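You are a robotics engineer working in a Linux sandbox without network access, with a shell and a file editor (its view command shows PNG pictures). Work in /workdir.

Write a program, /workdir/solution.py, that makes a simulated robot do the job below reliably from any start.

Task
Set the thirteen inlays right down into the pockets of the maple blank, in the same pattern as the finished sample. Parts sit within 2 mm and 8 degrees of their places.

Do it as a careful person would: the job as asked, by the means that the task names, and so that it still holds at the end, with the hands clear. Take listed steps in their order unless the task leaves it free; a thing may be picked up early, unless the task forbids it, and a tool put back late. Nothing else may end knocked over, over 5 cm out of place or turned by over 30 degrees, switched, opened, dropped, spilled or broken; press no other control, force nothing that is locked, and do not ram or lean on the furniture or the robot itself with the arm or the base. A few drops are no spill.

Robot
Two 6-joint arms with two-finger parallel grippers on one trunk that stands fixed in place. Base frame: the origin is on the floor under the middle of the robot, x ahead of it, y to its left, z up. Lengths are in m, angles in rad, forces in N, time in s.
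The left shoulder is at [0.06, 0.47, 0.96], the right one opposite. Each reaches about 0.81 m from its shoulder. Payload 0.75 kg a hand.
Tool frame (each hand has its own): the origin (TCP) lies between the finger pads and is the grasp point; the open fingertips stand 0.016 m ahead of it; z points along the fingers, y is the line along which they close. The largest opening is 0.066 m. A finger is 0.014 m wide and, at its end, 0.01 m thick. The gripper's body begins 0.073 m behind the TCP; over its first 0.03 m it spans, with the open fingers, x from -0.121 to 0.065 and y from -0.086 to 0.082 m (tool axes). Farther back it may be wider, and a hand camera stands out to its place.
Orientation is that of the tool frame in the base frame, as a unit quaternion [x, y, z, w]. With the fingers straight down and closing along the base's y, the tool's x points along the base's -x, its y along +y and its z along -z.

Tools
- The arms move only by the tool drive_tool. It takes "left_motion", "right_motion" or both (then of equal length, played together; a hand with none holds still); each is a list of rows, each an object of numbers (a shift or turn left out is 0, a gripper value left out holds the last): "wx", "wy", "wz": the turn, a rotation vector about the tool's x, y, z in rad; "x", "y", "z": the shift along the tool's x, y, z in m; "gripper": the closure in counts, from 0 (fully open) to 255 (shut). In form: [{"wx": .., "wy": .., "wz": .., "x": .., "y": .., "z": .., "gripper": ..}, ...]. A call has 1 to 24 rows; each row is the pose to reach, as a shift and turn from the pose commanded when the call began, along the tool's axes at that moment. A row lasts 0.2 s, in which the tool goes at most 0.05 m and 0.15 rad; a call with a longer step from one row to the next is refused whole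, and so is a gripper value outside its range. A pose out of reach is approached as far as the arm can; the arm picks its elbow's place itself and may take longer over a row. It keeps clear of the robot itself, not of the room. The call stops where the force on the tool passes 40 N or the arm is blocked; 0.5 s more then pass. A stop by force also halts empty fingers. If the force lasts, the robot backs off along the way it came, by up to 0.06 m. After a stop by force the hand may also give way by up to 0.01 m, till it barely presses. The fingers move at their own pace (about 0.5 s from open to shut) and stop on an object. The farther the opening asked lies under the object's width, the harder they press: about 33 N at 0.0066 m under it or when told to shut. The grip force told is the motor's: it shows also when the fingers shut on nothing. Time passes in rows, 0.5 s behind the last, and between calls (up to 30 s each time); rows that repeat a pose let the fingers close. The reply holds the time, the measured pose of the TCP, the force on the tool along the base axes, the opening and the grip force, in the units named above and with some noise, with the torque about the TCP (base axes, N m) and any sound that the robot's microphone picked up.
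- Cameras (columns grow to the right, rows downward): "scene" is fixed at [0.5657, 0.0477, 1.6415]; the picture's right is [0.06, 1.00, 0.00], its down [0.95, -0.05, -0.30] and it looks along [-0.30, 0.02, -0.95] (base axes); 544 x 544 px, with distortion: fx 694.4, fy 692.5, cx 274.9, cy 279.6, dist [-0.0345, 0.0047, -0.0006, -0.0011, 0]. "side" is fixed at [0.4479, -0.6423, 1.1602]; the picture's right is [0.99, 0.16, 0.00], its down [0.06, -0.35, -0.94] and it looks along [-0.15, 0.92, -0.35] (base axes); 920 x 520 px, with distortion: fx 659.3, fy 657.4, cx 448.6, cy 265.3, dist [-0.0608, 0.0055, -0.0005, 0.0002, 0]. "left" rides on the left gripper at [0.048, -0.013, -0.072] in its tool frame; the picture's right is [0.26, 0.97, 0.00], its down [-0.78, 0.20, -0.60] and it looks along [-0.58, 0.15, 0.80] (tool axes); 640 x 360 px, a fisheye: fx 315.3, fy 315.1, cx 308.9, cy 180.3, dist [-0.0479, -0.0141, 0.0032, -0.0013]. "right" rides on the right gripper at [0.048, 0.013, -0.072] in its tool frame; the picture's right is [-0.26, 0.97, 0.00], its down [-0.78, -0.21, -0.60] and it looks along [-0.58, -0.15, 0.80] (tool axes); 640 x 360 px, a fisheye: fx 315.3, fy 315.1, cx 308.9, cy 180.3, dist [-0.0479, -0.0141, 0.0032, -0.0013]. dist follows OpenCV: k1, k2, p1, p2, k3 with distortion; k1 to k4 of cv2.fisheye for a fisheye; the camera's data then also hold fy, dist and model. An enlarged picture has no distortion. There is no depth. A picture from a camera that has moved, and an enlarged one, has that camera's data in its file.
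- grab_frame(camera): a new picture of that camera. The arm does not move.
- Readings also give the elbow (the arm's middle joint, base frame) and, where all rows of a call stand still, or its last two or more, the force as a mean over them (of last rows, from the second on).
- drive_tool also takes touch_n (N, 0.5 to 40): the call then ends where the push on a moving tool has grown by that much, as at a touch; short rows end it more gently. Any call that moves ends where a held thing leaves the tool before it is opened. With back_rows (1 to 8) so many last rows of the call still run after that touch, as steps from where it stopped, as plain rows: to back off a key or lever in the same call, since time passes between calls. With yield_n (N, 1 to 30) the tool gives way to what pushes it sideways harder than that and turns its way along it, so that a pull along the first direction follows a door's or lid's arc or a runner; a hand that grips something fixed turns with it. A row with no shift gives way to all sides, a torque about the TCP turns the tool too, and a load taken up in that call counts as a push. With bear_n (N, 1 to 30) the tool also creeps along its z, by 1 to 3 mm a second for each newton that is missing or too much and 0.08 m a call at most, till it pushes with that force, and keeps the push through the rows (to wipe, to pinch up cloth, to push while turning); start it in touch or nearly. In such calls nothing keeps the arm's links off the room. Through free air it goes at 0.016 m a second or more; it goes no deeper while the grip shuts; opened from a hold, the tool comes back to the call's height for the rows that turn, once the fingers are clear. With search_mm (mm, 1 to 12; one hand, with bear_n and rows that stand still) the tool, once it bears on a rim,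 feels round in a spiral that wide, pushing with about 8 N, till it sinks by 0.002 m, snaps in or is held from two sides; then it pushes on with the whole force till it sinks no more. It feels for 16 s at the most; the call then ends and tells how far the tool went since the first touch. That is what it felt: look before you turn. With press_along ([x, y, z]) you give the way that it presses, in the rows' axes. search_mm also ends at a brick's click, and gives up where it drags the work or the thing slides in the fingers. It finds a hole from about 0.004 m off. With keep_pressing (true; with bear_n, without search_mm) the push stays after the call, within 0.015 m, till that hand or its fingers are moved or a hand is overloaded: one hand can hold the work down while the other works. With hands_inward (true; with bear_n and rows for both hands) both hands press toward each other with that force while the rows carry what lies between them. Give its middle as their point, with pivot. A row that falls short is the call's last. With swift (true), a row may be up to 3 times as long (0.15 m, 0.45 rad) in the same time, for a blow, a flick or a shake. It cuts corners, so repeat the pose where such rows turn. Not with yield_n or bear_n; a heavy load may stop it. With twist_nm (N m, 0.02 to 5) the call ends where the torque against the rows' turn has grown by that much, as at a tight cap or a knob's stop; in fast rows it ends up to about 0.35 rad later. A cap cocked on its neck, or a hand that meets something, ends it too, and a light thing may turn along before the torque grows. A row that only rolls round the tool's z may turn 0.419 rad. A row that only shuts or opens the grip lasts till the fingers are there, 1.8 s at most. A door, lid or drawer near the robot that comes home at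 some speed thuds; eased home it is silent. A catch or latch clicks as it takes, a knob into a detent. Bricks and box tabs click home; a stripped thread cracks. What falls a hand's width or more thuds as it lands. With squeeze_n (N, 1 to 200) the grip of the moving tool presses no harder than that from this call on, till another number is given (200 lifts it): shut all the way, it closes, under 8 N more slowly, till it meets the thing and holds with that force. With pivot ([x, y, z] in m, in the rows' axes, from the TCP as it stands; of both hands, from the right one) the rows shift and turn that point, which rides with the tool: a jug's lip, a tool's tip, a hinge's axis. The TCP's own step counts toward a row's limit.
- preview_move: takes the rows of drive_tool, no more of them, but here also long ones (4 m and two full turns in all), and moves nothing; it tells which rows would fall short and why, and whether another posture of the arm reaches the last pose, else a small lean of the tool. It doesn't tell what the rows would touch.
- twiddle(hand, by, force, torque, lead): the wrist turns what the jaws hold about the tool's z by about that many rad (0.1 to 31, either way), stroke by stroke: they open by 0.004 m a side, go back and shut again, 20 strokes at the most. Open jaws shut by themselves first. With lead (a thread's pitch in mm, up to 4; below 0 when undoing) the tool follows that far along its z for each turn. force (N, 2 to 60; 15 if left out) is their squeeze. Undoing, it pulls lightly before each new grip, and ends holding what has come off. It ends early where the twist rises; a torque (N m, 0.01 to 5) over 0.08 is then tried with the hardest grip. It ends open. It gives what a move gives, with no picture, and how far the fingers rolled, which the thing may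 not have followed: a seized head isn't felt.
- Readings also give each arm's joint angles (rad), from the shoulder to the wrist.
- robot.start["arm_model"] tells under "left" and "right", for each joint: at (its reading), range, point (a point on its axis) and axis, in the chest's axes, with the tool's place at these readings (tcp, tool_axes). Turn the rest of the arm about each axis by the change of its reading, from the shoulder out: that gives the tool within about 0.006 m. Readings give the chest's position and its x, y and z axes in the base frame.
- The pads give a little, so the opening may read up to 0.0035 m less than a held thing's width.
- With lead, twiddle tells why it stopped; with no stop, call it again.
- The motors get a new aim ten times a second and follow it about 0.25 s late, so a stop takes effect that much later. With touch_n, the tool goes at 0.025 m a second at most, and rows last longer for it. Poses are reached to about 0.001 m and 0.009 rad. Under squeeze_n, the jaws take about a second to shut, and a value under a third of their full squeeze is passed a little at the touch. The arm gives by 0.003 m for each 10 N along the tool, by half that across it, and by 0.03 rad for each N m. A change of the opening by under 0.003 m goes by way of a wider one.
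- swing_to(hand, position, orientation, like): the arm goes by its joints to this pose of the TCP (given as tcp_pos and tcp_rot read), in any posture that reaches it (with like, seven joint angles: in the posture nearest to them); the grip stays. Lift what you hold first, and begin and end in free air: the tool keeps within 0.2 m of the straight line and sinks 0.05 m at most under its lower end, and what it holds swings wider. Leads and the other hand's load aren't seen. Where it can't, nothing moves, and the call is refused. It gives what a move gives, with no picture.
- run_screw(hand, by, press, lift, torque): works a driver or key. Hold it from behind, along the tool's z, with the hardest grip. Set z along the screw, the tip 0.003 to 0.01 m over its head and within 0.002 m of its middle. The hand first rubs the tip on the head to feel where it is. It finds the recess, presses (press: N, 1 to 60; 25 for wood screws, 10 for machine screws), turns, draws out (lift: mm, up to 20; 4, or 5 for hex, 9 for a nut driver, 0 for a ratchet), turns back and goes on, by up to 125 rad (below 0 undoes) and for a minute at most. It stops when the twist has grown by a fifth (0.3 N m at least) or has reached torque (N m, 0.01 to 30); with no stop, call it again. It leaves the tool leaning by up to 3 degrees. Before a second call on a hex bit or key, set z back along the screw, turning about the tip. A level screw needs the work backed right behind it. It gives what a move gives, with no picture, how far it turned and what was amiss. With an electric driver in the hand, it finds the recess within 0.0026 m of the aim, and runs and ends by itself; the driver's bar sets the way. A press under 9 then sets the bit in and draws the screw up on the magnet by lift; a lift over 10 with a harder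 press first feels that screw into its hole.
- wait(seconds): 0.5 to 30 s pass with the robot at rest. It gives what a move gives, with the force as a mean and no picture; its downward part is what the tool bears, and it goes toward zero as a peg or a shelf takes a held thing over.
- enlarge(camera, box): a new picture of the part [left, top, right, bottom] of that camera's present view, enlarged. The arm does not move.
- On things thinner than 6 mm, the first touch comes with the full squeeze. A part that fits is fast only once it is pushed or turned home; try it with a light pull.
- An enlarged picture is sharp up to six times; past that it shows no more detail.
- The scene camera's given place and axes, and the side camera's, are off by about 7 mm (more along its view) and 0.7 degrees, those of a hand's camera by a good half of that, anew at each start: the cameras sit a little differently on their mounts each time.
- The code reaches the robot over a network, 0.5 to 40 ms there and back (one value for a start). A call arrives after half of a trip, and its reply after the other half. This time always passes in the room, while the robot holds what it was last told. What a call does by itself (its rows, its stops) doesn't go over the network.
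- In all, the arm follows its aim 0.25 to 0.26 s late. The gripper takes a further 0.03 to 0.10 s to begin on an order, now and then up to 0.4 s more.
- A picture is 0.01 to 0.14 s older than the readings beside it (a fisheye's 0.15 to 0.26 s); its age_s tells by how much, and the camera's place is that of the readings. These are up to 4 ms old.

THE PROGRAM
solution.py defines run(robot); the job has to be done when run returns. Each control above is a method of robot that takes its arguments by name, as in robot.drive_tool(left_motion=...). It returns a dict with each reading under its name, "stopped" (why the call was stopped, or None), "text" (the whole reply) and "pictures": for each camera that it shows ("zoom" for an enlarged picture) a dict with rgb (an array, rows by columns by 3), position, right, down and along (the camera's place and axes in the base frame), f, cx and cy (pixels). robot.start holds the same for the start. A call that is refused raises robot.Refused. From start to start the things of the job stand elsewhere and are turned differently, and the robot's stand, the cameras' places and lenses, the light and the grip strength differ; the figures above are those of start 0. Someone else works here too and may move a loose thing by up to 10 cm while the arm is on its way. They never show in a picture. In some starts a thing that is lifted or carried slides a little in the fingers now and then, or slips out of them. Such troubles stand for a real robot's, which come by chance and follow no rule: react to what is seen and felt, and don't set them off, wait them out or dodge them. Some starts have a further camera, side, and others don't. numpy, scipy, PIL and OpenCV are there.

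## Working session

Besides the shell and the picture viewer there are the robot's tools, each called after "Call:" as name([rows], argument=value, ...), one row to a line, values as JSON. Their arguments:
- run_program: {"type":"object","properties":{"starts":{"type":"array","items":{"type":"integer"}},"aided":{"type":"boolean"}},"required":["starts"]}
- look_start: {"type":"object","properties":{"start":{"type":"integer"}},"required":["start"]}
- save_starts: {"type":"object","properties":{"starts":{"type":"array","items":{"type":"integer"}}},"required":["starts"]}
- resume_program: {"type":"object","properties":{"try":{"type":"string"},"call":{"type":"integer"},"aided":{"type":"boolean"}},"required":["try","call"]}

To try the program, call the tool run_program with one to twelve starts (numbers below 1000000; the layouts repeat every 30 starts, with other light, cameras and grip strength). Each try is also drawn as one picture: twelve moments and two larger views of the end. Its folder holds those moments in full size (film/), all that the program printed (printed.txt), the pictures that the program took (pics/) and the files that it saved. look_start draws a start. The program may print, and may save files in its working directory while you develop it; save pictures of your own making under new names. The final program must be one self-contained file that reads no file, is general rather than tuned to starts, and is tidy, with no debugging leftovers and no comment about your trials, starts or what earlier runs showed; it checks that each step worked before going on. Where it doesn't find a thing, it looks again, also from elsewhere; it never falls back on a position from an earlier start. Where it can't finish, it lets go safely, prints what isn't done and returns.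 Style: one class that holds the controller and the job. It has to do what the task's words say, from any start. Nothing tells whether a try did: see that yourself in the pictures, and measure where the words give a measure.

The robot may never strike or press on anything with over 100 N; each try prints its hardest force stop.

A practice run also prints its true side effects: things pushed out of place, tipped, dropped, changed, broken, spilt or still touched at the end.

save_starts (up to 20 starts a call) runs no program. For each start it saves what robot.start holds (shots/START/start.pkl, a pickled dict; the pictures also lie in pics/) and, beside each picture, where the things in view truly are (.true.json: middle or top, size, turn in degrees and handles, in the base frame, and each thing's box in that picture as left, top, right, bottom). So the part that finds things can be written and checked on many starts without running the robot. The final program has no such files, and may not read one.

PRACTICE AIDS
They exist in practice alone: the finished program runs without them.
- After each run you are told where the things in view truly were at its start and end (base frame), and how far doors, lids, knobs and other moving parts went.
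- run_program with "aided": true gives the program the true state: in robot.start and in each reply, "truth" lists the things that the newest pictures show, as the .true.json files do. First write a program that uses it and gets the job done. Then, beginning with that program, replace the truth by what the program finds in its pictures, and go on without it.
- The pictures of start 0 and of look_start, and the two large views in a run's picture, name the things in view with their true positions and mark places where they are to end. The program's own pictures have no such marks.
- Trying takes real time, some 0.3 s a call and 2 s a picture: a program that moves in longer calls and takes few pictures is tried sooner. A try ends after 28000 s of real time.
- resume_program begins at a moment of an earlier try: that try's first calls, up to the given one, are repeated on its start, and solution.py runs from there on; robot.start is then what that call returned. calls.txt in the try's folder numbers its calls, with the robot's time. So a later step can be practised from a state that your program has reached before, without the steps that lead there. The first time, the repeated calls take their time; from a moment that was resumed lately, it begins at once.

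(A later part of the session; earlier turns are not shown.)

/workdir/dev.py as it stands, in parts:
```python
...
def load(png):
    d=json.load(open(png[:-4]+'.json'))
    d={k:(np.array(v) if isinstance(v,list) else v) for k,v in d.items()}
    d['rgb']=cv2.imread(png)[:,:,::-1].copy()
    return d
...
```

```bash
cd /workdir && cat src/m_job.py
```

```text
# ---------------------------------------------------------------- the job

ZERO_SD = np.array([1.0, 0.3, 0.5, 2.2, 2.2, 2.0]) * DEG    # how far the joints' readings may be off
FLEX_SD = np.r_[np.full(3, 0.7 * MM), np.full(3, 0.4 * DEG)]  # what else is off, and changes with the posture
SQUEEZE = 25
ORDER = ('bar', 'diamond', 'dot', 'lozenge', 'arrow')


class Mishap(Exception):
    """A step did not work out."""


class InlaySetter:
    """Controls both arms and sets the inlays.

    A Kalman filter holds the errors of both arms (joint zeros and flex) and the place of the blank; each picture
    of the blank from a hand's camera improves them.
    """

    def __init__(self, robot):
        self.robot = robot
        self.arms = {side: Record(side=side, zeros=slice(12 * k, 12 * k + 6), flex=slice(12 * k + 6, 12 * k + 12),
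                                  joints=None, command=None, direction=np.zeros(6), doubt=5.0, parked=False, held=None,
                                  mount=CAMERA_MOUNTS[side], lens=robot.start['pictures'][side])
                     for k, side in enumerate(SIDES)}
        self.state = np.zeros(27)
        self.variance = np.diag(np.r_[ZERO_SD, FLEX_SD, ZERO_SD, FLEX_SD, 0, 0, 0] ** 2)
        self.bench = self.board = self.sample = self.scene_fix = None
        self.colours = [None] * len(POCKETS)
        self.loose, self.done = [], set()
        self.failures = np.zeros(len(POCKETS))
        self.take_readings(robot.start)

    # ------------------------------------------------------------ where things are

    def take_readings(self, reply):
        for side, arm in self.arms.items():
            joints = np.array(reply[side + '_joint angles'])[[0, 1, 3, 4, 5, 6]] * JOINT_SIGNS[side]
            if arm.joints is not None:
                kept = np.exp(-np.abs(joints - arm.joints).max() / 0.3)
                self.state[arm.flex] *= kept
                self.variance[arm.flex] *= kept
                self.variance[:, arm.flex] *= kept
                self.variance[arm.flex, arm.flex] += np.diag(FLEX_SD ** 2) * (1 - kept ** 2)
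            arm.joints, arm.opening = joints, reply[side + '_opening']

    def hand(self, arm):
        """Where the hand truly is, as far as that is known."""
        return moved(hand_at(arm.side, arm.joints + self.state[arm.zeros]), self.state[arm.flex])

    def posture(self, arm, hand):
        """The joint readings at which the hand truly has this pose."""
        return joints_for(arm.side, moved(hand, -self.state[arm.flex])) - self.state[arm.zeros]

    def effort(self, arm, hands):
        return strain(joints_for(arm.side, hands) - self.state[arm.zeros])

    @property
    def blank(self):
        return shift(self.state[24:26], BLANK_HEIGHT) @ about('z', self.state[26])

    def doubt_blank(self, place_sd, turn_sd):
        self.variance[24:, 24:] += np.diag([place_sd, place_sd, turn_sd]) ** 2

    def assume_blank(self, at):
        self.state[24:] = twist(at)[[0, 1, 5]]
        self.doubt_blank(15 * MM, 1.5 * DEG)

    def room(self, without=None):
        """Height maps of all that the hand has to keep clear of."""
        things = [box(rectangle(0.1, 0.7), shift(0.1, 0, 0), 0.845),
                  box(rectangle(0.2, 0.15), self.bench @ shift(0, 0.41, 0), 0.8),
                  box(rectangle(0.1, 0.3), self.bench @ shift(0.29, 0.3, 0), 0.95),
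                  box(rectangle(27 * MM, 186 * MM), self.blank, TABLE + 10 * MM),
                  box(rectangle(19 * MM, 186 * MM), self.blank, BLANK_HEIGHT)]
        if self.sample is not None:
            things.append(box(rectangle(24 * MM, 170 * MM), self.sample, SAMPLE_HEIGHT))
        if self.board is not None:
            things.append(box(BOARD_OUTLINE, self.board, BOARD_HEIGHT - 1 * MM))
        things += [carry(self.blank @ SEATS[k], SOLIDS[POCKETS[k][0]].corners) for k in self.done]
        things += [carry(inlay.pose, SOLIDS[inlay.shape].corners) for inlay in self.loose if inlay is not without]
        return height_maps(things)

    def floor_at(self, place):
        """The height of what a loose inlay at this place lies on."""
        if (np.abs(carry(inverse(self.blank), place)[:2]) < [20 * MM, 186 * MM]).all():
            return BLANK_HEIGHT
        if self.board is not None and (np.abs(carry(inverse(self.board), place)[:2]) < BOARD_OUTLINE.max(0)).all():
            return BOARD_HEIGHT
        return TABLE

    # ------------------------------------------------------------ moving

    def send(self, arm, commands, opening=None, **options):
        """Drives the arm through joint commands, in as many rows and calls as that needs."""
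        rows = [arm.command]
        for command in commands:
            step = gap(hand_at(arm.side, rows[-1]) @ TCP, hand_at(arm.side, command) @ TCP)
            count = 1 + int(max(np.linalg.norm(step[:3]) / 0.04, np.linalg.norm(step[3:]) / 0.125))
            rows += list(np.linspace(rows[-1], command, count + 1)[1:])
        grip = {} if opening is None else {'gripper': float(np.clip(255 * (1 - opening / WIDEST), 0, 255))}
        for first in range(1, len(rows), 24):
            batch, origin = rows[first:first + 24], inverse(hand_at(arm.side, arm.command) @ TCP)
            motion = [dict(zip(('x', 'y', 'z', 'wx', 'wy', 'wz'),
                               twist(origin @ hand_at(arm.side, row) @ TCP).tolist()), **grip) for row in batch]
            reply = self.robot.drive_tool(**{arm.side + '_motion': motion}, **options)
            self.take_readings(reply)
            arm.command = batch[-1]
            if reply['stopped']:
                arm.command, arm.doubt = arm.joints, 5.0
                raise Mishap(f"the {arm.side} arm stopped: {reply['stopped']}")

    def follow(self, arm, path, free=True, **options):
        """Leads the joints along a path, commanding them ahead by their sag and friction.

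        Rows are relative, so what the joints miss in free air is put down to the command that the next rows start from.
        """
        commands, last = [], arm.joints
        arm.doubt += 0.1 + 8 * np.abs(path[-1] - last).max()
        for joints in path:
            arm.direction = np.where(np.abs(joints - last) > 0.0007, np.sign(joints - last), arm.direction)
            commands.append(joints - SAG + arm.direction * STICTION)
            last = joints
        self.send(arm, commands, **options)
        if free:
            arm.doubt /= 1 + arm.doubt
            arm.command = arm.command + arm.doubt * (arm.joints - last)

    def line(self, arm, end, step=8 * MM):
        start = self.hand(arm)
        span = gap(start, end)
        count = 1 + int(max(np.linalg.norm(span[:3]) / step, np.linalg.norm(span[3:]) / (6 * step)))
        return [self.posture(arm, between(start, end, (k + 1) / count)) for k in range(count)]

    def run_up(self, arm, hand):
        """Postures that bring each joint to this pose from the same side every time, as on the way down."""
        joints, above = self.posture(arm, hand), self.posture(arm, shift(3 * MM * way_in(hand)) @ hand)
        behind = above - 0.003 * np.sign(joints - above + 0.0003)
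        return [behind, behind, behind, joints, joints]

    def settle(self, arm, hand, within, tries=4, **options):
        """Brings the hand to a pose nearby, again and again till it is within these bounds of it."""
        for _ in range(tries):
            self.follow(arm, self.line(arm, shift(3 * MM * way_in(hand)) @ hand)[:-1] + self.run_up(arm, hand), **options)
            if np.linalg.norm(gap(hand, self.hand(arm))[:3]) < within:
                break

    def withdraw(self, arm, distance, **options):
        hand = self.hand(arm)
        self.follow(arm, self.line(arm, shift(distance * way_in(hand)) @ hand, 4 * MM), **options)

    def travel(self, arm, hand, **options):
        """Takes the hand to a pose, in a bow over whatever lies between; the other arm makes way first."""
        for other in self.arms.values():
            if other is not arm:
                self.park(other)
        arm.parked = False
        start, end = arm.joints, self.posture(arm, hand)
        a, b = hand_at(arm.side, start)[:3, 3], hand_at(arm.side, end)[:3, 3]
        count = 1 + int(max(np.linalg.norm(b - a) / 0.035, np.abs(end - start)[3:].sum() / 0.16))
        top, maps = max(a[2], b[2], 0.83 * (count > 3)), self.room()
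        points = np.vstack([BODY_POINTS, finger_points(max(arm.opening, options.get('opening', 0)))])
        for _ in range(3):
            path = [joints_to(arm.side, start + (end - start) * share, np.r_[(a + (b - a) * share)[:2], top])
                    for share in np.arange(count + 1) / count]
            hands = np.array([hand_at(arm.side, joints + self.state[arm.zeros]) for joints in path])
            lack = intrusion(maps, hands, points).max() + (28 * MM if count > 3 else 8 * MM)
            if lack < 1 * MM:
                break
            top += lack
        self.follow(arm, path[:1] + path + self.run_up(arm, hand), **options)

    def park(self, arm):
        """Takes the arm up and back, out of the other arm's way and out of the scene camera's view."""
        if arm.parked:
            return
        hand = self.hand(arm)
        if hand[2, 3] < 0.9:
            self.follow(arm, [joints_to(arm.side, arm.joints, np.r_[hand[:2, 3], 0.93])] * 2)
        joints = joints_for(arm.side, leaning([0.25, 0.85 * SHOULDERS[arm.side][1], 1.0], 0, 0))
        tool = hand_at(arm.side, joints) @ TCP
        self.take_readings(self.robot.swing_to(
            hand=arm.side, position=tool[:3, 3].tolist(),
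            orientation=Rotation.from_matrix(tool[:3, :3]).as_quat().tolist(),
            like=np.insert(joints * JOINT_SIGNS[arm.side], 2, 0).tolist()))
        arm.command, arm.direction, arm.doubt, arm.parked = joints, np.zeros(6), 5.0, True

    def set_fingers(self, arm, opening, **options):
        self.send(arm, [arm.command], opening=opening, **options)

    def widest_opening(self, maps, hand, width, choices):
        """The widest of these openings beyond the width that brings the fingers no nearer to anything."""
        depths = [max(intrusion(maps, hand[None], finger_points(width + extra))[1, 0], 0) for extra in choices]
        return width + max(extra for extra, depth in zip(choices, depths) if depth < depths[0] + 0.5 * MM)

    # ------------------------------------------------------------ looking

    def look(self, arm, target, width):
        """An enlarged picture, by the hand's camera, of about this width round a point."""
        hand, lens = self.hand(arm), arm.lens
        seen = carry(inverse(hand @ arm.mount), target)
        angle = np.arctan2(np.hypot(*seen[:2]), seen[2])
        middle = [lens['cx'], lens['cy']] + lens['f'] * angle * (1 + lens['dist'][0] * angle ** 2) * unit(seen[:2])
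        size = np.array(lens['rgb'].shape[1::-1])
        half = int(np.clip(lens['f'] * np.arctan2(width / 2, np.linalg.norm(seen)), 54, size.min() / 2))
        middle = np.clip(middle, half, size - half).astype(int)
        reply = self.robot.enlarge(camera=arm.side, box=np.r_[middle - half, middle + half].tolist())
        picture = as_picture(reply['pictures']['zoom'])
        picture.at = hand @ arm.mount
        block(picture, fingers(hand, arm.held.width + 0.2 * MM if arm.held else arm.opening))
        return picture

    def view(self, target, distance, width, arms=None, heading=None, lean=10 * DEG):
        """Takes a hand's camera to where it sees a point past the fingers, and returns the arm and the picture."""
        maps, options = self.room(), []
        headings, leans = (grid.ravel() for grid in np.meshgrid(np.arange(-8, 9) * 15 * DEG, np.arange(-2, 8) * 7 * DEG))
        for arm in arms or self.arms.values():
            ahead = shift(-arm.mount[:3, 3] - distance * unit([-0.3, -arm.mount[1, 3] / 0.1, 1]))
            hands = np.array([leaning(target, *angles) @ ahead for angles in zip(headings, leans)])
            costs = self.effort(arm, hands) + 2 * (leans - lean) ** 2 + 0.2 * arm.parked
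            costs += 0.05 * headings ** 2 if heading is None else 0.5 * (1 - np.cos(headings - heading))
            depths = intrusion(maps, hands, np.vstack([BODY_POINTS, finger_points(40 * MM)]))[-1]
            costs += np.where(depths < -10 * MM, 0, np.inf)
            options.append((costs.min(), arm, hands[costs.argmin()]))
        cost, arm, hand = min(options, key=lambda option: option[0])
        if np.isinf(cost):
            if distance > 0.3:
                raise Mishap('no hand can look there')
            return self.view(target, distance + 0.025, width, arms, heading, lean)
        self.travel(arm, hand, opening=40 * MM)
        return arm, self.look(arm, target, width)

    def overview(self):
        """A picture of the bench by the scene camera, put together from enlargements."""
        for arm in self.arms.values():
            self.park(arm)
        whole, side, shots = as_picture(self.robot.start['pictures']['scene']), 190, []
        region = pixels(whole, box(rectangle(0.21, 0.28), self.bench @ shift(-0.01, 0, 0), TABLE)).astype(np.float32)
        size = np.array(whole.rgb.shape[1::-1])
        low, high = np.clip(region.min(0), 0, size - side), np.clip(region.max(0), side, size) - side
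        counts = 1 + np.ceil(np.maximum(high - low, 0) / (side - 6)).astype(int)
        for corner in itertools.product(*(np.linspace(*ends).astype(int) for ends in zip(low, high, counts))):
            tile = (rectangle(side / 2, side / 2) + corner + side / 2).astype(np.float32)
            if cv2.intersectConvexConvex(region, tile)[0] > 0:
                reply = self.robot.enlarge(camera='scene', box=np.r_[corner, np.add(corner, side)].tolist())
                shots.append(reply['pictures']['zoom'])
        picture = stitched(shots)
        if self.scene_fix is None:
            score, at = match_row(picture, contrast(picture, 25), self.blank, (0.03, 0.03), np.arange(-8, 9) * 0.3 * DEG)
            self.scene_fix = self.blank @ inverse(at) if score > 0.4 else None
        if self.scene_fix is not None:
            picture.at = self.scene_fix @ picture.at
        return picture

    def sweep(self, targets):
        """Pictures of the bench: first by the scene camera, then by the hands, from over each of these points."""
        yield self.overview()
        for target in targets():
            yield self.view(target, 0.22, 0.3)[1]

    def find_own_fingertips(self, arm):
        """Measures where the hand's camera sits, from the outline of the open fingers."""
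        given, edges = inverse(CAMERA_MOUNTS[arm.side]), finger_edges(arm.opening)
        picture = self.look(arm, carry(self.hand(arm), [0, 0, -0.01]), 0.12)
        guess = slide(picture, [shift(0, 0, z * MM) @ given for z in (0, -4, 4, -8, 8)], lambda _: edges, 14 * MM,
                      0.6 * MM)
        fit = fit_pose(picture, guess, lambda _: edges, spread(8 * MM, 0.1 * DEG), [2 * MM, 1 * MM, 0.5 * MM], given)
        if fit.support > 0.6:
            arm.mount = inverse(fit.at)
        return fit.support > 0.6

    def fit_blank(self, arm, picture, pocket, reach=4 * MM, guess=None):
        """Fits the blank round a pocket and learns from that; returns whether it was found."""
        near = shift(POCKETS[pocket][1][:3, 3])
        expected = inverse(picture.at) @ self.blank @ near
        start = expected if guess is None else inverse(picture.at) @ guess @ near
        eye, parts = carry(near, inverse(start)[:3, 3]), [BLANK_EDGES]
        for k, (shape, _) in enumerate(POCKETS):
            edges = placed(visible_edges(SOLIDS[shape], carry(inverse(SEATS[k]), eye)), SEATS[k])
            edges.blur += 0.15 * MM
            parts.append(some(edges, edges.points[:, 2] > 0.5 * MM) if k in self.done else POCKET_EDGES[k])
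        model = joined(parts)
        model = some(model, ~hidden(model.points, eye, [(SOLIDS[POCKETS[k][0]], SEATS[k]) for k in self.done], -0.4 * MM))
        model = placed(model, inverse(near))
        bodies = [(solid, inverse(picture.at) @ at) for solid, at in picture.bodies]

        def edges_for(at):
            return some(model, ~hidden(carry(at, model.points), np.zeros(3), bodies, 0.7 * MM))

        tries = [shift(unit(start[:3, 3]) * reach * share) @ start for share in (0, -0.5, 0.5, -1, 1)]
        fit = fit_pose(picture, slide(picture, tries, edges_for, reach, 0.6 * MM), edges_for, spread(reach, 6 * reach),
                       [0.6 * reach, 2 * MM, 1 * MM, 0.5 * MM], start)
        if fit.support < 0.5 or fit.count < 30:
            return False
        self.learn(arm, self.blank @ near, twist(inverse(expected) @ fit.at), fit.information)
        picture.at = self.hand(arm) @ arm.mount
        picture.bodies = [(solid, picture.at @ at) for solid, at in bodies]
        return True

    def learn(self, arm, spot, surprise, information):
        """Updates the filter: a spot of the blank was seen off its expected pose by surprise, in its own axes."""
        hand, joint_rates = chain(arm.side, arm.joints + self.state[arm.zeros])
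        lever, rates = np.eye(6), np.zeros((6, 27))
        lever[:3, 3:] = np.cross(np.eye(3), spot[:3, 3] - hand[:3, 3]).T
        rates[:, arm.zeros], rates[:, arm.flex] = -lever @ joint_rates, -lever
        rates[:, 24:] = np.c_[np.eye(6)[:, :2], np.r_[np.cross(UP, spot[:3, 3] - self.blank[:3, 3]), UP]]
        rates = np.kron(np.eye(2), spot[:3, :3].T) @ rates
        noise = np.linalg.inv(information + spread(0.05, 0.5)) + np.linalg.inv(spread(0.25 * MM, 0.2 * DEG))
        if surprise @ np.linalg.solve(rates @ self.variance @ rates.T + noise, surprise) > 25:
            self.doubt_blank(np.linalg.norm(surprise[:2]), abs(surprise[5]))
        gain = self.variance @ rates.T @ np.linalg.inv(rates @ self.variance @ rates.T + noise)
        self.state += gain @ surprise
        self.variance -= gain @ rates @ self.variance

    def sight_blank(self, arm, pocket, search, turn_range):
        """Looks for the blank from well above a pocket, and learns from it; returns whether it was found."""
        _, picture = self.view(carry(self.blank, POCKETS[pocket][1][:3, 3]), 0.2, 0.3, [arm], heading=0)
        score, at = match_row(picture, contrast(picture, 25), self.blank, (search, search),
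                              np.arange(-turn_range, turn_range, 0.7 * DEG))
        return score > 0.2 and self.fit_blank(arm, picture, pocket, 8 * MM, at)

    def find_blank(self):
        """Finds the blank anywhere on the bench, by the fixed cameras or else by the hands."""
        for arm in self.arms.values():
            self.park(arm)
        middle, turns = shift(0.55, 0, BLANK_HEIGHT), np.arange(-30, 31) * DEG
        for camera in ('scene', 'side', 'left', 'right'):
            if camera in SIDES:
                picture = self.view(carry(middle, [0, 0.2 * SHOULDERS[camera][1], 0]), 0.3, 0.6, [self.arms[camera]])[1]
            elif camera in self.robot.start['pictures']:
                picture = as_picture(self.robot.grab_frame(camera=camera)['pictures'][camera])
            else:
                continue
            size = 11 * MM * picture.f / np.linalg.norm(picture.at[:3, 3] - middle[:3, 3])
            score, at = match_row(picture, contrast(picture, size), middle, (0.2, 0.25), turns)
            if score > 0.45:
                return self.assume_blank(at)
        raise Mishap('the blank is not in sight')

    def calibrate(self, arm):
        """Measures the arm's errors on the blank, from afar and then closely in several postures."""
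        outer = len(POCKETS) - 2 if arm.side == 'left' else 1
        inner, inward = (outer + 6) // 2, -np.sign(SHOULDERS[arm.side][1])
        for place in ([0.4, -0.14 * inward, 0.93], [0.45, -0.1 * inward, 0.9], [0.36, -0.2 * inward, 0.96]):
            self.travel(arm, leaning(place, 0, 0.3), opening=WIDEST)
            if self.find_own_fingertips(arm):
                break
        if not any(self.sight_blank(arm, pocket, 0.05, 8 * DEG) for pocket in (inner, outer, 6)):
            raise Mishap(f'the {arm.side} hand does not see the blank')
        for pocket, heading, lean in ((inner, 0.7, 0.2), (outer, 1.7, 0), (outer, -0.6, 0.1), (inner, 0.4, 0.7)):
            _, picture = self.view(carry(self.blank, POCKETS[pocket][1][:3, 3]), 0.135, 0.13, [arm], heading * inward, lean)
            self.fit_blank(arm, picture, pocket, 12 * MM)

    def read_sample(self, picture):
        """Reads the colours of those inlays of the sample that the picture shows."""
        tints = np.array([paint(picture, colour, 0.8) for colour in COLOURS])
        frame, search, turns = shift(0.11, 0, SAMPLE_HEIGHT - BLANK_HEIGHT) @ self.blank, (0.06, 0.12), np.arange(-25, 26)
        if self.sample is not None:
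            frame, search, turns = self.sample, (0.015, 0.015), np.arange(-3, 4)
        score, at = match_row(picture, (1 - 2 * tints.max(0)) * picture.free, frame, search, turns * DEG)
        if score < 0.25:
            return
        self.sample = at
        for k, (_, pocket) in enumerate(POCKETS):
            spots = pixels(picture, carry(at @ pocket, np.c_[ring(1.5 * MM, 8), np.zeros(8)]))
            if inside(picture, spots).all() and sample(picture.free.astype(np.float32), spots).min() > 0.9:
                shares = np.array([sample(tint, spots).mean() for tint in tints])
                if shares.max() > 0.7 and shares.sum() - shares.max() < 0.3:
                    self.colours[k] = COLOURS[shares.argmax()]

    def learn_pattern(self):
        def targets():
            for k in (3, 9, 1, 11, 6, 0, 12, 4, 8):
                if None in self.colours[max(k - 2, 0):k + 3]:
                    guess = shift(0.11, 0, 0.02) @ self.blank if self.sample is None else self.sample
                    yield carry(guess, POCKETS[k][1][:3, 3])

        pictures = []
        for picture in self.sweep(targets):
            self.read_sample(picture)
            pictures.append(picture)
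            if None not in self.colours:
                return pictures[0]
        raise Mishap('the pattern of the sample cannot be read')

    def kind(self, pocket):
        return self.colours[pocket], POCKETS[pocket][0]

    def find_board(self, picture):
        """Finds the felt board as the place where its outline holds the most white."""
        lab, frame = picture.lab, shift(-0.1, 0, BOARD_HEIGHT - BLANK_HEIGHT) @ self.bench
        white = ((np.hypot(lab[..., 1], lab[..., 2]) < 14) & (lab[..., 0] > 0.75 * np.percentile(lab[..., 0], 97)))
        template = np.pad(np.ones((38, 177), np.float32), 4, constant_values=-2)
        score, at = match_row(picture, white.astype(np.float32), frame, (0.12, 0.12), np.arange(-30, 31) * DEG,
                              template=template)
        if score > 0.4:
            self.board = at

    def ground(self, picture, pixel):
        """Where the middle of a loose inlay seen at this pixel would be, or None if none can be there."""
        if self.sample is not None:
            for height in (SAMPLE_HEIGHT, SAMPLE_HEIGHT - 20 * MM):
                if (np.abs(carry(inverse(self.sample), on_plane(picture, pixel, height))[:2]) < [0.022, 0.17]).all():
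                    return None
        for height in (BLANK_HEIGHT, BOARD_HEIGHT, TABLE):
            place = on_plane(picture, pixel, height + THICKNESS / 2)
            if self.floor_at(place) >= height:
                break
        x, y, _ = carry(inverse(self.bench), place)
        taken = any(np.linalg.norm(place - carry(self.blank, SEATS[k][:3, 3])) < 11 * MM for k in self.done)
        return place if -0.215 < x < 0.2 and -0.25 < y < 0.26 and not taken else None

    def note_inlays(self, picture, near=None, radius=np.inf):
        """Finds the loose inlays in a picture, or those near a point, and brings the list of them up to date."""
        def ground(pixel):
            place = self.ground(picture, pixel)
            return place if place is None or near is None or np.linalg.norm((place - near)[:2]) < radius else None

        found = find_inlays(picture, sorted({self.kind(k) for k in range(len(POCKETS))}), ground)
        self.loose = found + [old for old in self.loose
                              if all(np.linalg.norm(old.pose[:3, 3] - new.pose[:3, 3]) > 12 * MM for new in found)]
        return found

    def candidates(self, pocket):
        """The loose inlays for this pocket and for the others of its kind, and those pockets, from right to left."""
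        pockets = [k for k in range(len(POCKETS)) if k not in self.done and self.kind(k) == self.kind(pocket)]
        inlays = sorted((inlay for inlay in self.loose if (inlay.colour, inlay.shape) == self.kind(pocket)),
                        key=lambda inlay: -inlay.support)[:len(pockets)]
        return sorted(inlays, key=lambda inlay: inlay.pose[1, 3]), pockets

    def survey(self, first=None, thorough=False):
        """Lists the loose inlays anew; if thorough, it goes on with the hands till there is one for each pocket."""
        def targets():
            for y, xs in ((0.15, (-0.15, -0.06, 0.04)), (0, (0.04, -0.06, -0.15)), (-0.15, (-0.15, -0.06, 0.04))):
                yield from (carry(self.bench, [x, y, TABLE - BLANK_HEIGHT]) for x in xs)

        self.loose = []
        for count, picture in enumerate([first] if first else self.sweep(targets)):
            if count == 0:
                self.find_board(picture)
            self.note_inlays(picture)
            lists = [self.candidates(k) for k in range(len(POCKETS)) if k not in self.done]
            if not thorough or all(len(inlays) == len(pockets) for inlays, pockets in lists):
                break
```

```bash
cd /workdir && cat exp/devhead.py dry.py dev.py mont.py t9.py t10.py; cat exp/e7.py; ls runs; ls runs/013_start101 | head -50
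```

```text
import pickle, time
np.set_printoptions(precision=4,suppress=True,linewidth=200)
def show(six): return '[%s |%s]'%(' '.join('%6.2f'%x for x in six[:3]*1000),' '.join('%6.2f'%x for x in six[3:]/DEG))
LOG=open('log.txt','w')
def say(*a): print(*a,file=LOG,flush=True)
class Dev(InlaySetter):
    n=0; last=None; truth={}
    def take_readings(s,r):
        InlaySetter.take_readings(s,r); s.reply=r
    def look(s,arm,target,width):
        p=InlaySetter.look(s,arm,target,width); s.n+=1
        pickle.dump(dict(rgb=cv2.imencode('.png',p.rgb)[1],f=p.f,centre=p.centre,at=p.at,arm={k:v for k,v in vars(arm).items() if k!='lens'},blank=s.blank),open('k%03d.pkl'%s.n,'wb'))
        p.n=s.n; p.im=np.clip(255*(p.rgb[:,:,::-1]/255.)**0.7,0,255).astype(np.uint8); cv2.imwrite('v%03d.jpg'%p.n,p.im)
        return p
    def seen(s,what,p,f):
        say('   pic',getattr(p,'n',0),what,'support %.2f n %d'%(f.support,f.count))
        if hasattr(f,'edges') and hasattr(p,'im'):
            for q,h in zip(project(p,carry(f.at,f.edges.points)),f.hits):
                if np.abs(q).max()<5000: cv2.circle(p.im,tuple(np.round(q*16).astype(int)),14,(0,255,0) if h>0.4 else (255,0,255),-1,cv2.LINE_AA,4)
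            cv2.imwrite('v%03d.jpg'%p.n,p.im)
# kinematic dry run: checks row limits and python errors, pictures are blank
import runpy, numpy as np, os, pickle, sys
os.makedirs('/tmp/dry',exist_ok=True); os.chdir('/tmp/dry'); G=runpy.run_path('/workdir/solution.py'); globals().update({k:v for k,v in G.items() if not k.startswith('__')})
class R:
    t=0; calls=0
    def __init__(s):
        s.start=pickle.load(open('/workdir/shots/0/start.pkl','rb')); s.T={}; s.o={h:.066 for h in SIDES}; s.start['truth']=pickle.load(open('/workdir/layouts.pkl','rb'))[0]
        for h in SIDES: s.T[h]=pose(Rotation.from_quat(s.start[h+'_tcp_rot']).as_matrix(),s.start[h+'_tcp_pos'])
    def rep(s):
        r=dict(s.start,clock=s.t,stopped=None,text='')
        for h in SIDES: r[h+'_joint angles']=np.insert((joints_for(h,s.T[h]@inverse(TCP))+SAG)*JOINT_SIGNS[h],2,0); r[h+'_opening']=s.o[h]
        return r
    def swing_to(s,hand,position,orientation,like): s.T[hand]=pose(Rotation.from_quat(orientation).as_matrix(),position); return s.rep()
    def grab_frame(s,camera): return s.start
    def wait(s,**k): return s.rep()
    def enlarge(s,camera,box): return {'truth':[],'pictures':{'zoom':dict(s.start['pictures'][camera],rgb=np.full((640,640,3),128,np.uint8),f=1000,cx=320,cy=500)}}
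    def drive_tool(s,**k):
        for h in SIDES:
            if h+'_motion' in k:
                m=k[h+'_motion']; a=np.array([[0]*6]+[[r.get(n,0) for n in ('x','y','z','wx','wy','wz')] for r in m]); d=np.array([gap(untwist(x),untwist(y)) for x,y in zip(a,a[1:])])
                assert len(d)<=24 and np.linalg.norm(d[:,:3],axis=1).max()<.05 and np.linalg.norm(d[:,3:],axis=1).max()<.15,d
                s.T[h]=s.T[h]@untwist(a[-1]); s.o[h]=.066*(1-m[-1]['gripper']/255) if 'gripper' in m[-1] else s.o[h]
        s.t+=.2*len(d)+.5; return s.rep()
r=R(); run(r); print(r.t)
import glob, json, pickle, time, sys
for f in sorted(glob.glob('/workdir/src/*.py')): exec(compile(open(f).read(),f,'exec'))
np.set_printoptions(precision=4,suppress=True,linewidth=200)
from mont import mont
def load(png):
    d=json.load(open(png[:-4]+'.json'))
    d={k:(np.array(v) if isinstance(v,list) else v) for k,v in d.items()}
    d['rgb']=cv2.imread(png)[:,:,::-1].copy()
    return d
def draw(pic,fits,scale=1,gain=1.0):
    im=np.clip(pic.rgb[:,:,::-1].astype(np.float32)*gain,0,255).astype(np.uint8)
    if scale!=1: im=cv2.resize(im,None,fx=scale,fy=scale,interpolation=cv2.INTER_CUBIC)
    for f in fits:
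        if f is None or not hasattr(f,'edges'): continue
        for p,h in zip(project(pic,carry(f.at,f.edges.points)),f.hits):
            if np.abs(p).max()<5000: cv2.circle(im,tuple(np.round(((p+0.5)*scale-0.5)*16).astype(int)),14,(0,255,0) if h>0.4 else (255,0,255),-1,cv2.LINE_AA,4)
    return im
def show(six): return '[%s |%s]'%(' '.join('%6.2f'%x for x in six[:3]*1000),' '.join('%6.2f'%x for x in six[3:]/DEG))
def kpic(run,n):
    d=pickle.load(open(glob.glob(f'/workdir/runs/{run:03d}_*' if isinstance(run,int) else f'/workdir/runs/{run}')[0]+f'/k{n:03d}.pkl','rb'))
    p=developed(cv2.imdecode(d['rgb'],1),d['f'],d['centre'],d['at']); p.n=n
    return p,Record(**d['arm']),d
import cv2, numpy as np, sys
def mont(files, out, cols=3, w=640, labels=None):
    ims=[]
    for k,f in enumerate(files):
        im=cv2.imread(f) if isinstance(f,str) else f
        s=w/im.shape[1]
        im=cv2.resize(im,(w,int(round(im.shape[0]*s))),interpolation=cv2.INTER_AREA if s<1 else cv2.INTER_CUBIC)
        lab=labels[k] if labels else (f.split('/')[-1] if isinstance(f,str) else '')
        cv2.putText(im,lab,(4,14),0,0.5,(0,255,255),1,cv2.LINE_AA)
        ims.append(im)
    rows=[]
    for i in range(0,len(ims),cols):
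        r=ims[i:i+cols]; h=max(x.shape[0] for x in r)
        r=[np.pad(x,((0,h-x.shape[0]),(0,0),(0,0))) for x in r]
        while len(r)<cols: r.append(np.zeros((h,w,3),np.uint8))
        rows.append(np.hstack(r))
    cv2.imwrite(out,np.vstack(rows))
if __name__=='__main__':
    mont(sys.argv[4:],sys.argv[1],int(sys.argv[2]),int(sys.argv[3]))
from dev import *
KINDS=[('red','dot'),('red','arrow'),('black','dot'),('black','bar'),('teal','bar'),('teal','lozenge'),('purple','diamond')]
def tilt(T): return np.degrees(np.arccos(abs(T[2,2])))
ims=[];lb=[];n=0;t0=time.time();sup=[];dz=[]
for s in (101,104,105,108,117,98,95,119):
    m=pickle.load(open(f'runs/013_start{s}/meta.pkl','rb'))
    for k,what,t in m['pics']:
        if what!='inlay': continue
        p,arm,d=kpic(f'013_start{s}',k); c,sh=t['name'].split()[:2]; n+=1
        def ground(px):
            q=on_plane(p,px,0.75); return q if np.linalg.norm(q[:2]-t['centre'][:2])<.03 else None
        F=find_inlays(p,[x for x in KINDS if x[0]==c],ground,fingers(p.at@inverse(arm.mount),arm.opening))
        f=F[0] if F else None
        bad=f is None or f.shape!=sh or abs(tilt(f.pose)-t['tilt'])>5 or f.support<0.7
        if f: sup.append(f.support); dz.append((f.pose[2,3]-t['centre'][2])*1000)
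        if bad:
            l=f"{s} {k} {c} {sh} {t['tilt']}"+(f" > {f.shape} {tilt(f.pose):.0f} {f.support:.2f} {f.merit:.0f}" if f else ''); print(l)
            im=draw(p,[f],gain=1.4); ims.append(im[100:540,100:540]); lb.append(l)
            ims.append(cv2.cvtColor((paint(p,c)*255).astype(np.uint8),cv2.COLOR_GRAY2BGR)[100:540,100:540]); lb.append('')
print(n,len(ims)//2,(time.time()-t0)/n,np.percentile(sup,[0,10,50,90]),np.percentile(dz,[0,10,50,90,100]))
if ims: mont(ims[:24],'/tmp/m.png',6,320,lb)
from dev import *
import os
BOX=[((-28,38),(-88,84),(-135,-89)),((-125,-28),(-27,27),(-175,-100)),((28,62),(-32,32),(-125,-85)),((-35,35),(-35,35),(-230,-135))]
ims=[]
for i,cam,side in ((0,'scene','left'),(8,'scene','right'),(0,'side','right'),(2,'side','right'),(3,'side','right'),(9,'scene','right'),(4,'side','left'),(5,'side','right'),(6,'side','right'),(7,'side','right'),(10,'side','left'),(12,'side','right')):
    f=f'shots/{i}/pics/000_{cam}.png'
    if not os.path.exists(f): continue
    st=pickle.load(open(f'shots/{i}/start.pkl','rb')); s=load(f); p=as_picture(s)
    for side in (side,):
        H=pose(Rotation.from_quat(st[side+'_tcp_rot']).as_matrix(),st[side+'_tcp_pos'])@inverse(TCP)
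        c=pixels(p,carry(H,[-.02,0,-.09])); r=p.f*.15/carry(inverse(p.at),H[:3,3])[2]
        if not inside(p,c,-20): continue
        k=240/r; M=np.array([[k,0,240-k*c[0]],[0,k,240-k*c[1]]]); im=cv2.warpAffine((255*(p.rgb[:,:,::-1]/255.)**.6).astype(np.uint8),M,(480,480),flags=cv2.INTER_CUBIC)
        for b,col in zip(BOX,[(0,255,0),(0,0,255),(255,0,0),(0,255,255)]):
            P=np.array(list(itertools.product(*b)))*MM; Q=(pixels(p,carry(H,P))-c)*k+240
            for a in range(8):
                for d in (1,2,4):
                    if not a&d: cv2.line(im,tuple(Q[a].astype(int)),tuple(Q[a+d].astype(int)),col,1)
        cv2.circle(im,tuple(((pixels(p,H[:3,3])-c)*k+240).astype(int)),3,(255,0,255),-1)
        ims.append(im)
mont(ims[:8],'/tmp/m.png',4,480)
def tilt_path(shape,head,scale=1.0,press=8,push=10):
    """poses of the inlay's bottom middle in the pocket's frame"""
    back=-np.array([np.cos(head),np.sin(head)]); O=OUTLINES[shape]
    if shape=='dot': c=back*6*MM; u=back; g=u*0.25; off=u*3.5*MM
    else:
        i=np.argmax(unit(O)@back); c=O[i]; E=np.array([O[i-1]-c,O[(i+1)%len(O)]-c])
        g=np.linalg.solve(E,-np.ones(2)*2.2*MM); N=side_normals(O)[[i-1,i]]; off=np.linalg.solve(N,np.ones(2)*3*MM); u=unit(N.sum(0))
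    w=np.cross(UP,np.r_[g,0])*scale
    def at(xy,z,t): return shift(c+xy,z*MM)@turn(w*t)@shift(-c,0)
    return [at(-off,2,1),at(-off,-3,1),at(-off,-press*.7,1),at(u*push*MM,-press,1),at(u*push*MM,-press-2,.5),at(u*push*MM*.7,-press-4,0),at(0*u,-press-6,0)],np.degrees(np.linalg.norm(w))
def run(robot):
    j=Dev(robot); arm=j.arms['left']; j.blank=shift(0.553,0.035,0.788); rng=np.random.default_rng(0)
    j.swing(j.arms['right'],joints_for('right',leaning([0.25,-0.40,1.0],0,0)))
    j.swing(arm,joints_for('left',leaning([0.45,0.14,0.9],0,0.3)))
    j.find_own_fingertips(arm)
    for shape,place,yaw,k,head,lean,width in [('bar',[0.473,0.009,0.7535],-100,10,0,0.4,8),('dot',[0.428,0.087,0.7535],0,11,-0.5,0.2,12),('arrow',[0.491,0.116,0.7535],1,12,-np.pi/2,0.2,14)]:
        T=shift(place)@about('z',yaw*DEG); R=lambda d:np.array([d,d,d if shape!='dot' else .1])*DEG
        G=leaning([0,0,(-1+5*abs(np.sin(lean)))*MM],head,lean)
        if shape=='arrow': G=shift(0,-3*MM,0)@G
        say(shape,'pick q',joints_for('left',T@G),'put q',joints_for('left',j.blank@POCKETS[k][1]@G))
        j.travel(arm,shift(0,0,.03)@T@G,opening=(width+14)*MM)
        for it in range(6):
            reach=12 if it==0 else 3
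            p=j.look(arm,T[:3,3],0.05 if reach>5 else 0.04)
            f=j.fit_inlay(arm,p,shape,inverse(j.hand(arm))@T,spread(reach*MM,R(5)),reach*MM)
            T=j.hand(arm)@f.in_hand; off=twist(inverse(T@G)@j.hand(arm))
            if it>0 and (np.abs(off[:3])<[.0015,.003,.0012]).all(): break
            H=shift(0,0,(10 if it==0 else 0)*MM)@T@G; j.settle(arm,H)
        j.set_fingers(arm,0,squeeze_n=25); say('grip',it,arm.opening,j.reply['left_gripper_force'])
        H=j.hand(arm); j.follow(arm,j.line(arm,H,shift(0,0,.03)@H))
        held=f.in_hand; P=j.blank@POCKETS[k][1]
        def hand_for(B): return P@B@shift(0,0,THICKNESS/2)@inverse(held)
        def see(refit,wide=False):
            nonlocal held
            p=j.look(arm,P[:3,3]+[0,0,.005],0.1 if wide else 0.07); d=np.zeros(6)
            if refit:
                f=j.fit_inlay(arm,p,shape,held,spread(1.5*MM,R(3)),3*MM if wide else 0); d=twist(inverse(held)@f.in_hand); held=f.in_hand
            j.fit_blank(arm,p,POCKETS[k][1],12*MM if wide else 5*MM,(shape,held))
            return twist(inverse(P)@j.hand(arm)@held@shift(0,0,-THICKNESS/2)),d
        def dense(Bs,n): 
            out=[]
            for a,b,m in zip(Bs,Bs[1:],n): out+=[j.posture(arm,hand_for(between(a,b,(i+1)/m))) for i in range(m)]
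            return out
        j.travel(arm,hand_for(shift(0,0,.015))); see(True,True)
        for strat in ['plain','tilt','raster','search']*4:
            try:
                j.settle(arm,hand_for(shift(0,0,.004))); e0,d=see(True)
                if strat=='plain': j.follow(arm,j.run_up(arm,hand_for(shift(0,0,.003)))+dense([shift(0,0,.003),shift(0,0,-.01)],[6]),free=False)
                if strat=='tilt':
                    Bs,ang=tilt_path(shape,head); j.follow(arm,j.run_up(arm,hand_for(shift(0,0,.003)@Bs[0]))[2:]); j.follow(arm,j.run_up(arm,hand_for(Bs[0]))+dense(Bs,[2,2,5,3,3,2]),free=False)
                if strat=='raster':
                    Bs=[shift(0,0,.003),shift(0,0,-.003)]+[shift(r*np.cos(a),r*np.sin(a),-.004) for a,r in zip(np.arange(36)*np.pi/3,np.linspace(.002,.007,36))]+[shift(0,0,-.01)]
                    j.follow(arm,j.run_up(arm,hand_for(Bs[0]))+dense(Bs,[3]+[1]*37),free=False)
                if strat=='search':
                    down=(hand_at('left',arm.command)[:3,:3].T@[0,0,-1]).tolist()
                    r=robot.drive_tool(left_motion=[{}]*4,bear_n=4,search_mm=4,press_along=down); j.take_readings(r); say('   ',r['stopped'],[l for l in r['text'].split('\n') if not l.startswith(('left','right','chest'))])
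                    arm.command=arm.joints-arm.sag; 
                e1,_=see(False); say('RES',shape,strat,'hover',show(e0),'slip',show(d),'end',show(e1),j.reply['left_ft_force'],arm.opening)
                H=j.hand(arm)
                if strat=='search':
                    up=hand_at('left',arm.command)[:3,:3].T@[0,0,1]; j.take_readings(robot.drive_tool(left_motion=[dict(zip('xyz',(up*h).tolist())) for h in np.linspace(.01,.08,8)])); j.swing(arm,j.posture(arm,shift(0,0,.05)@H)); j.settle(arm,hand_for(shift(0,0,.015))); see(True,True)
                else: j.follow(arm,j.line(arm,H,shift(0,0,.012)@H,3*MM))
            except Mishap as m: say('MISHAP',m); return
        j.travel(arm,shift(0,0,.02)@T@inverse(held)); j.settle(arm,shift(0,0,-.001)@T@inverse(held)); j.set_fingers(arm,(width+10)*MM); H=j.hand(arm); j.follow(arm,j.line(arm,H,shift(0,0,.03)@H))
003_start0
004_start0
005_start0
005_start14
005_start7
006_start0
006_start30
006_start60
007_start0
007_start14
007_start7
008_start0
008_start14
008_start7
009_start0
010_start0
011_start0
012_start0
013_start101
013_start103
013_start104
013_start105
013_start108
013_start116
013_start117
013_start119
013_start95
013_start98
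calls.txt
film
film.png
k001.pkl
k002.pkl
k003.pkl
k004.pkl
k005.pkl
k006.pkl
k007.pkl
k008.pkl
k009.pkl
k010.pkl
k011.pkl
k012.pkl
k013.pkl
k014.pkl
k015.pkl
k016.pkl
k017.pkl
k018.pkl
k019.pkl
k020.pkl
k021.pkl
k022.pkl
k023.pkl
k024.pkl
k025.pkl
k026.pkl
k027.pkl
k028.pkl
k029.pkl
k030.pkl
k031.pkl
k032.pkl
k033.pkl
k034.pkl
k035.pkl
k036.pkl
k037.pkl
k038.pkl
k039.pkl
log.txt
meta.pkl
pics
printed.txt
scene.png
solution.py
v001.jpg
v002.jpg
```

View /workdir/start0/pics/000_scene.png

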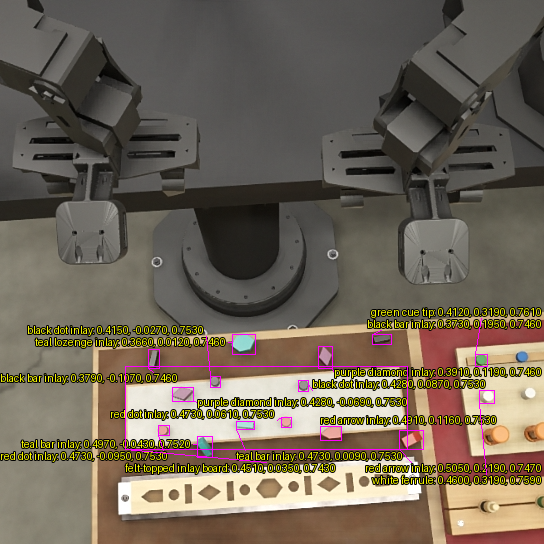

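```bash
cd /workdir && cat exp/e8.py; python3 -c "
import pickle
L=pickle.load(open('layouts.pkl','rb'))
print(type(L),len(L))
for t in L[3]: print(t)
m=pickle.load(open('runs/013_start101/meta.pkl','rb')); print(m.keys()); print(m['scene'])
"
```

```text
def run(robot):
    j=Dev(robot); rng=np.random.default_rng(int(abs(robot.start['left_ft_force'][0])*1000))
    L=pickle.load(open('/workdir/layouts.pkl','rb')); t0=[t for t in robot.start['truth'] if t['name'].endswith(' inlay')]
    lay=max(L,key=lambda i:sum(any(np.allclose(t['centre'],u['centre'],atol=.002) for u in L[i]) for t in t0)); say('layout',lay)
    meta=dict(layout=lay,pics=[],truth=list(robot.start['truth']))
    for side,y in (('left',.4),('right',-.4)): j.swing(j.arms[side],joints_for(side,leaning([0.25,y,1.0],0,0)))
    shot=robot.grab_frame(camera='scene')['pictures']['scene']; p=as_picture(shot); c=contrast(p,8)
    sc,B=max([match_blank(p,c,shift(0.55,0,0.788)@about('z',a*DEG),(0.2,0.25)) for a in np.arange(-10,11,1.0)],key=lambda x:x[0])
    region=pixels(p,carry(B,np.c_[rectangle(.2,.28)+[-.01,0],np.full(4,-.04)])); lo,hi=np.clip(region.min(0),0,544),np.clip(region.max(0),0,544)
    shots=[]; S=190
    for x in np.linspace(lo[0],hi[0]-S,int(np.ceil((hi[0]-lo[0])/(S-6)))):
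        for y in np.linspace(lo[1],hi[1]-S,int(np.ceil((hi[1]-lo[1])/(S-6)))):
            box=[int(x),int(y),int(x)+S,int(y)+S]
            if cv2.intersectConvexConvex(region.astype(np.float32),(rectangle(S/2,S/2)+[x+S/2,y+S/2]).astype(np.float32))[0]>0:
                r=robot.enlarge(camera='scene',box=box); shots.append(r['pictures']['zoom']); meta['truth']+=r['truth']
    p=stitched(shots); cv2.imwrite('scene.png',p.rgb[:,:,::-1]); meta['scene']=dict(f=p.f,centre=p.centre,at=p.at,B=B); say('tiles',len(shots))
    tb=[t for t in meta['truth'] if t['name'].startswith('pocket')]
    j.blank=shift(tb[0]['centre'][:2],.788) if tb else B; meta['blank_true']=bool(tb); say('blank',j.blank[:3,3],bool(tb))
    try:
      for side,sg in (('left',1),('right',-1)):
        arm=j.arms[side]
        j.swing(arm,joints_for(side,leaning([0.42,0.14*sg,0.93],0,0.3))); say('fingers',j.find_own_fingertips(arm),show(gap(CAMERA_MOUNTS[side],arm.mount)))
        n=0
        for tries in range(3000):
            k=rng.integers(13); H=j.blank@shift(POCKETS[k][1][:3,3])@leaning([0,0,.045 if n else .08],rng.uniform(-1.7,1.7) if n else -sg*.5,rng.uniform(-.3,.8))
            if not reachable(j.posture(arm,H)): continue
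            j.travel(arm,H); p=j.look(arm,carry(j.blank,POCKETS[k][1][:3,3]),0.13); f=j.fit_blank(arm,p,POCKETS[k][1],25*MM if n==0 else 15*MM)
            say(side,k,arm.joints,show(arm.error),'%.2f'%f.support); meta['pics'].append((p.n,'blank',k)); n+=1
            if n==9: break
        for t in sorted(L[lay],key=lambda t:t['centre'][1]):
            if not t['name'].endswith(' inlay') or (t['centre'][1]>0.01)!=(sg>0): continue
            for tries in range(3000):
                H=shift(t['centre'])@leaning([0,0,.033],rng.uniform(-1.7,1.7),rng.uniform(-.1,.3)+tries*.001)
                if reachable(j.posture(arm,H)): break
            if abs(t['centre'][0]-j.blank[0,3])<.065: H=shift(0,0,.03)@H
            j.travel(arm,H,opening=40*MM); p=j.look(arm,np.array(t['centre']),0.09); meta['pics'].append((p.n,'inlay',t))
        j.set_fingers(arm,WIDEST)
        for dx in (-.12,0,.11):
            target=carry(j.blank,[dx,sg*.11,-.035])
            for lean in np.arange(.15,1,.05):
                H=leaning([0,0,0],0,lean); H=shift(target-carry(H@shift(arm.mount[:3,3]),.24*unit([-.3,0,1])))@H
                if reachable(j.posture(arm,H)): break
            else: continue
            j.travel(arm,H); p=j.look(arm,target,0.3); meta['pics'].append((p.n,'far',lean))
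        j.travel(arm,leaning([0.3,.35*sg,1.0],0,0))
    except Mishap as m: say('MISHAP',m)
    pickle.dump(meta,open('meta.pkl','wb'))
<class 'dict'> 30
{'name': 'red arrow inlay', 'centre': [0.533, 0.115, 0.753], 'size': [0.026, 0.014, 0.013], 'yaw': -102.0, 'tilt': 0, 'foot_top_z': [0.747, 0.76]}
{'name': 'black dot inlay', 'centre': [0.448, 0.035, 0.746], 'size': [0.012, 0.012, 0.013], 'yaw': 171.0, 'tilt': 0, 'foot_top_z': [0.74, 0.753]}
{'name': 'teal bar inlay', 'centre': [0.531, -0.041, 0.753], 'size': [0.008, 0.022, 0.013], 'yaw': 2.0, 'tilt': 0, 'foot_top_z': [0.747, 0.76]}
{'name': 'purple diamond inlay', 'centre': [0.485, -0.066, 0.753], 'size': [0.028, 0.018, 0.013], 'yaw': 99.0, 'tilt': 0, 'foot_top_z': [0.747, 0.76]}
{'name': 'black bar inlay', 'centre': [0.489, 0.194, 0.753], 'size': [0.008, 0.022, 0.013], 'yaw': -7.0, 'tilt': 0, 'foot_top_z': [0.747, 0.76]}
{'name': 'red dot inlay', 'centre': [0.517, 0.077, 0.753], 'size': [0.012, 0.012, 0.013], 'yaw': -131.0, 'tilt': 0, 'foot_top_z': [0.747, 0.76]}
{'name': 'teal lozenge inlay', 'centre': [0.487, 0.038, 0.753], 'size': [0.032, 0.022, 0.013], 'yaw': -83.0, 'tilt': 0, 'foot_top_z': [0.747, 0.76]}
{'name': 'red dot inlay', 'centre': [0.509, -0.112, 0.753], 'size': [0.012, 0.012, 0.013], 'yaw': 122.0, 'tilt': 0, 'foot_top_z': [0.747, 0.76]}
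{'name': 'black bar inlay', 'centre': [0.437, -0.067, 0.746], 'size': [0.008, 0.022, 0.013], 'yaw': -70.0, 'tilt': 0, 'foot_top_z': [0.74, 0.753]}
{'name': 'purple diamond inlay', 'centre': [0.488, 0.142, 0.753], 'size': [0.028, 0.018, 0.013], 'yaw': 95.0, 'tilt': 0, 'foot_top_z': [0.747, 0.76]}
{'name': 'teal bar inlay', 'centre': [0.531, 0.011, 0.753], 'size': [0.008, 0.022, 0.013], 'yaw': -11.0, 'tilt': 0, 'foot_top_z': [0.747, 0.76]}
{'name': 'black dot inlay', 'centre': [0.476, -0.019, 0.753], 'size': [0.012, 0.012, 0.013], 'yaw': -50.0, 'tilt': 0, 'foot_top_z': [0.747, 0.76]}
{'name': 'red arrow inlay', 'centre': [0.548, 0.166, 0.753], 'size': [0.026, 0.014, 0.013], 'yaw': -112.0, 'tilt': 0, 'foot_top_z': [0.747, 0.76]}
{'name': 'green cue tip', 'centre': [0.462, 0.319, 0.761], 'size': [0.014, 0.014, 0.008], 'yaw': -90.0, 'tilt': 0, 'foot_top_z': [0.757, 0.765]}
{'name': 'blue cue tip', 'centre': [0.462, 0.373, 0.761], 'size': [0.014, 0.014, 0.008], 'yaw': -90.0, 'tilt': 0, 'foot_top_z': [0.757, 0.765]}
{'name': 'white ferrule', 'centre': [0.51, 0.319, 0.759], 'size': [0.013, 0.013, 0.019], 'yaw': -90.0, 'tilt': 0, 'foot_top_z': [0.75, 0.769]}
dict_keys(['layout', 'pics', 'truth', 'scene', 'blank_true'])
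{'f': 1994.7, 'centre': array([781.7       ,  23.64699345]), 'at': array([[-2.19686257e-01,  9.17451800e-01, -3.31692846e-01,
         5.44500000e-01],
       [ 9.75570576e-01,  2.06597238e-01, -7.46969385e-02,
        -4.71000000e-02],
       [-4.01482529e-06, -3.39999671e-01, -9.40425554e-01,
         1.60820000e+00],
       [ 0.00000000e+00,  0.00000000e+00,  0.00000000e+00,
         1.00000000e+00]]), 'B': array([[ 0.9998477 , -0.01745241,  0.        ,  0.5000673 ],
       [ 0.01745241,  0.9998477 ,  0.        , -0.11888955],
       [ 0.        ,  0.        ,  1.        ,  0.788     ],
       [ 0.        ,  0.        ,  0.        ,  1.        ]])}
```

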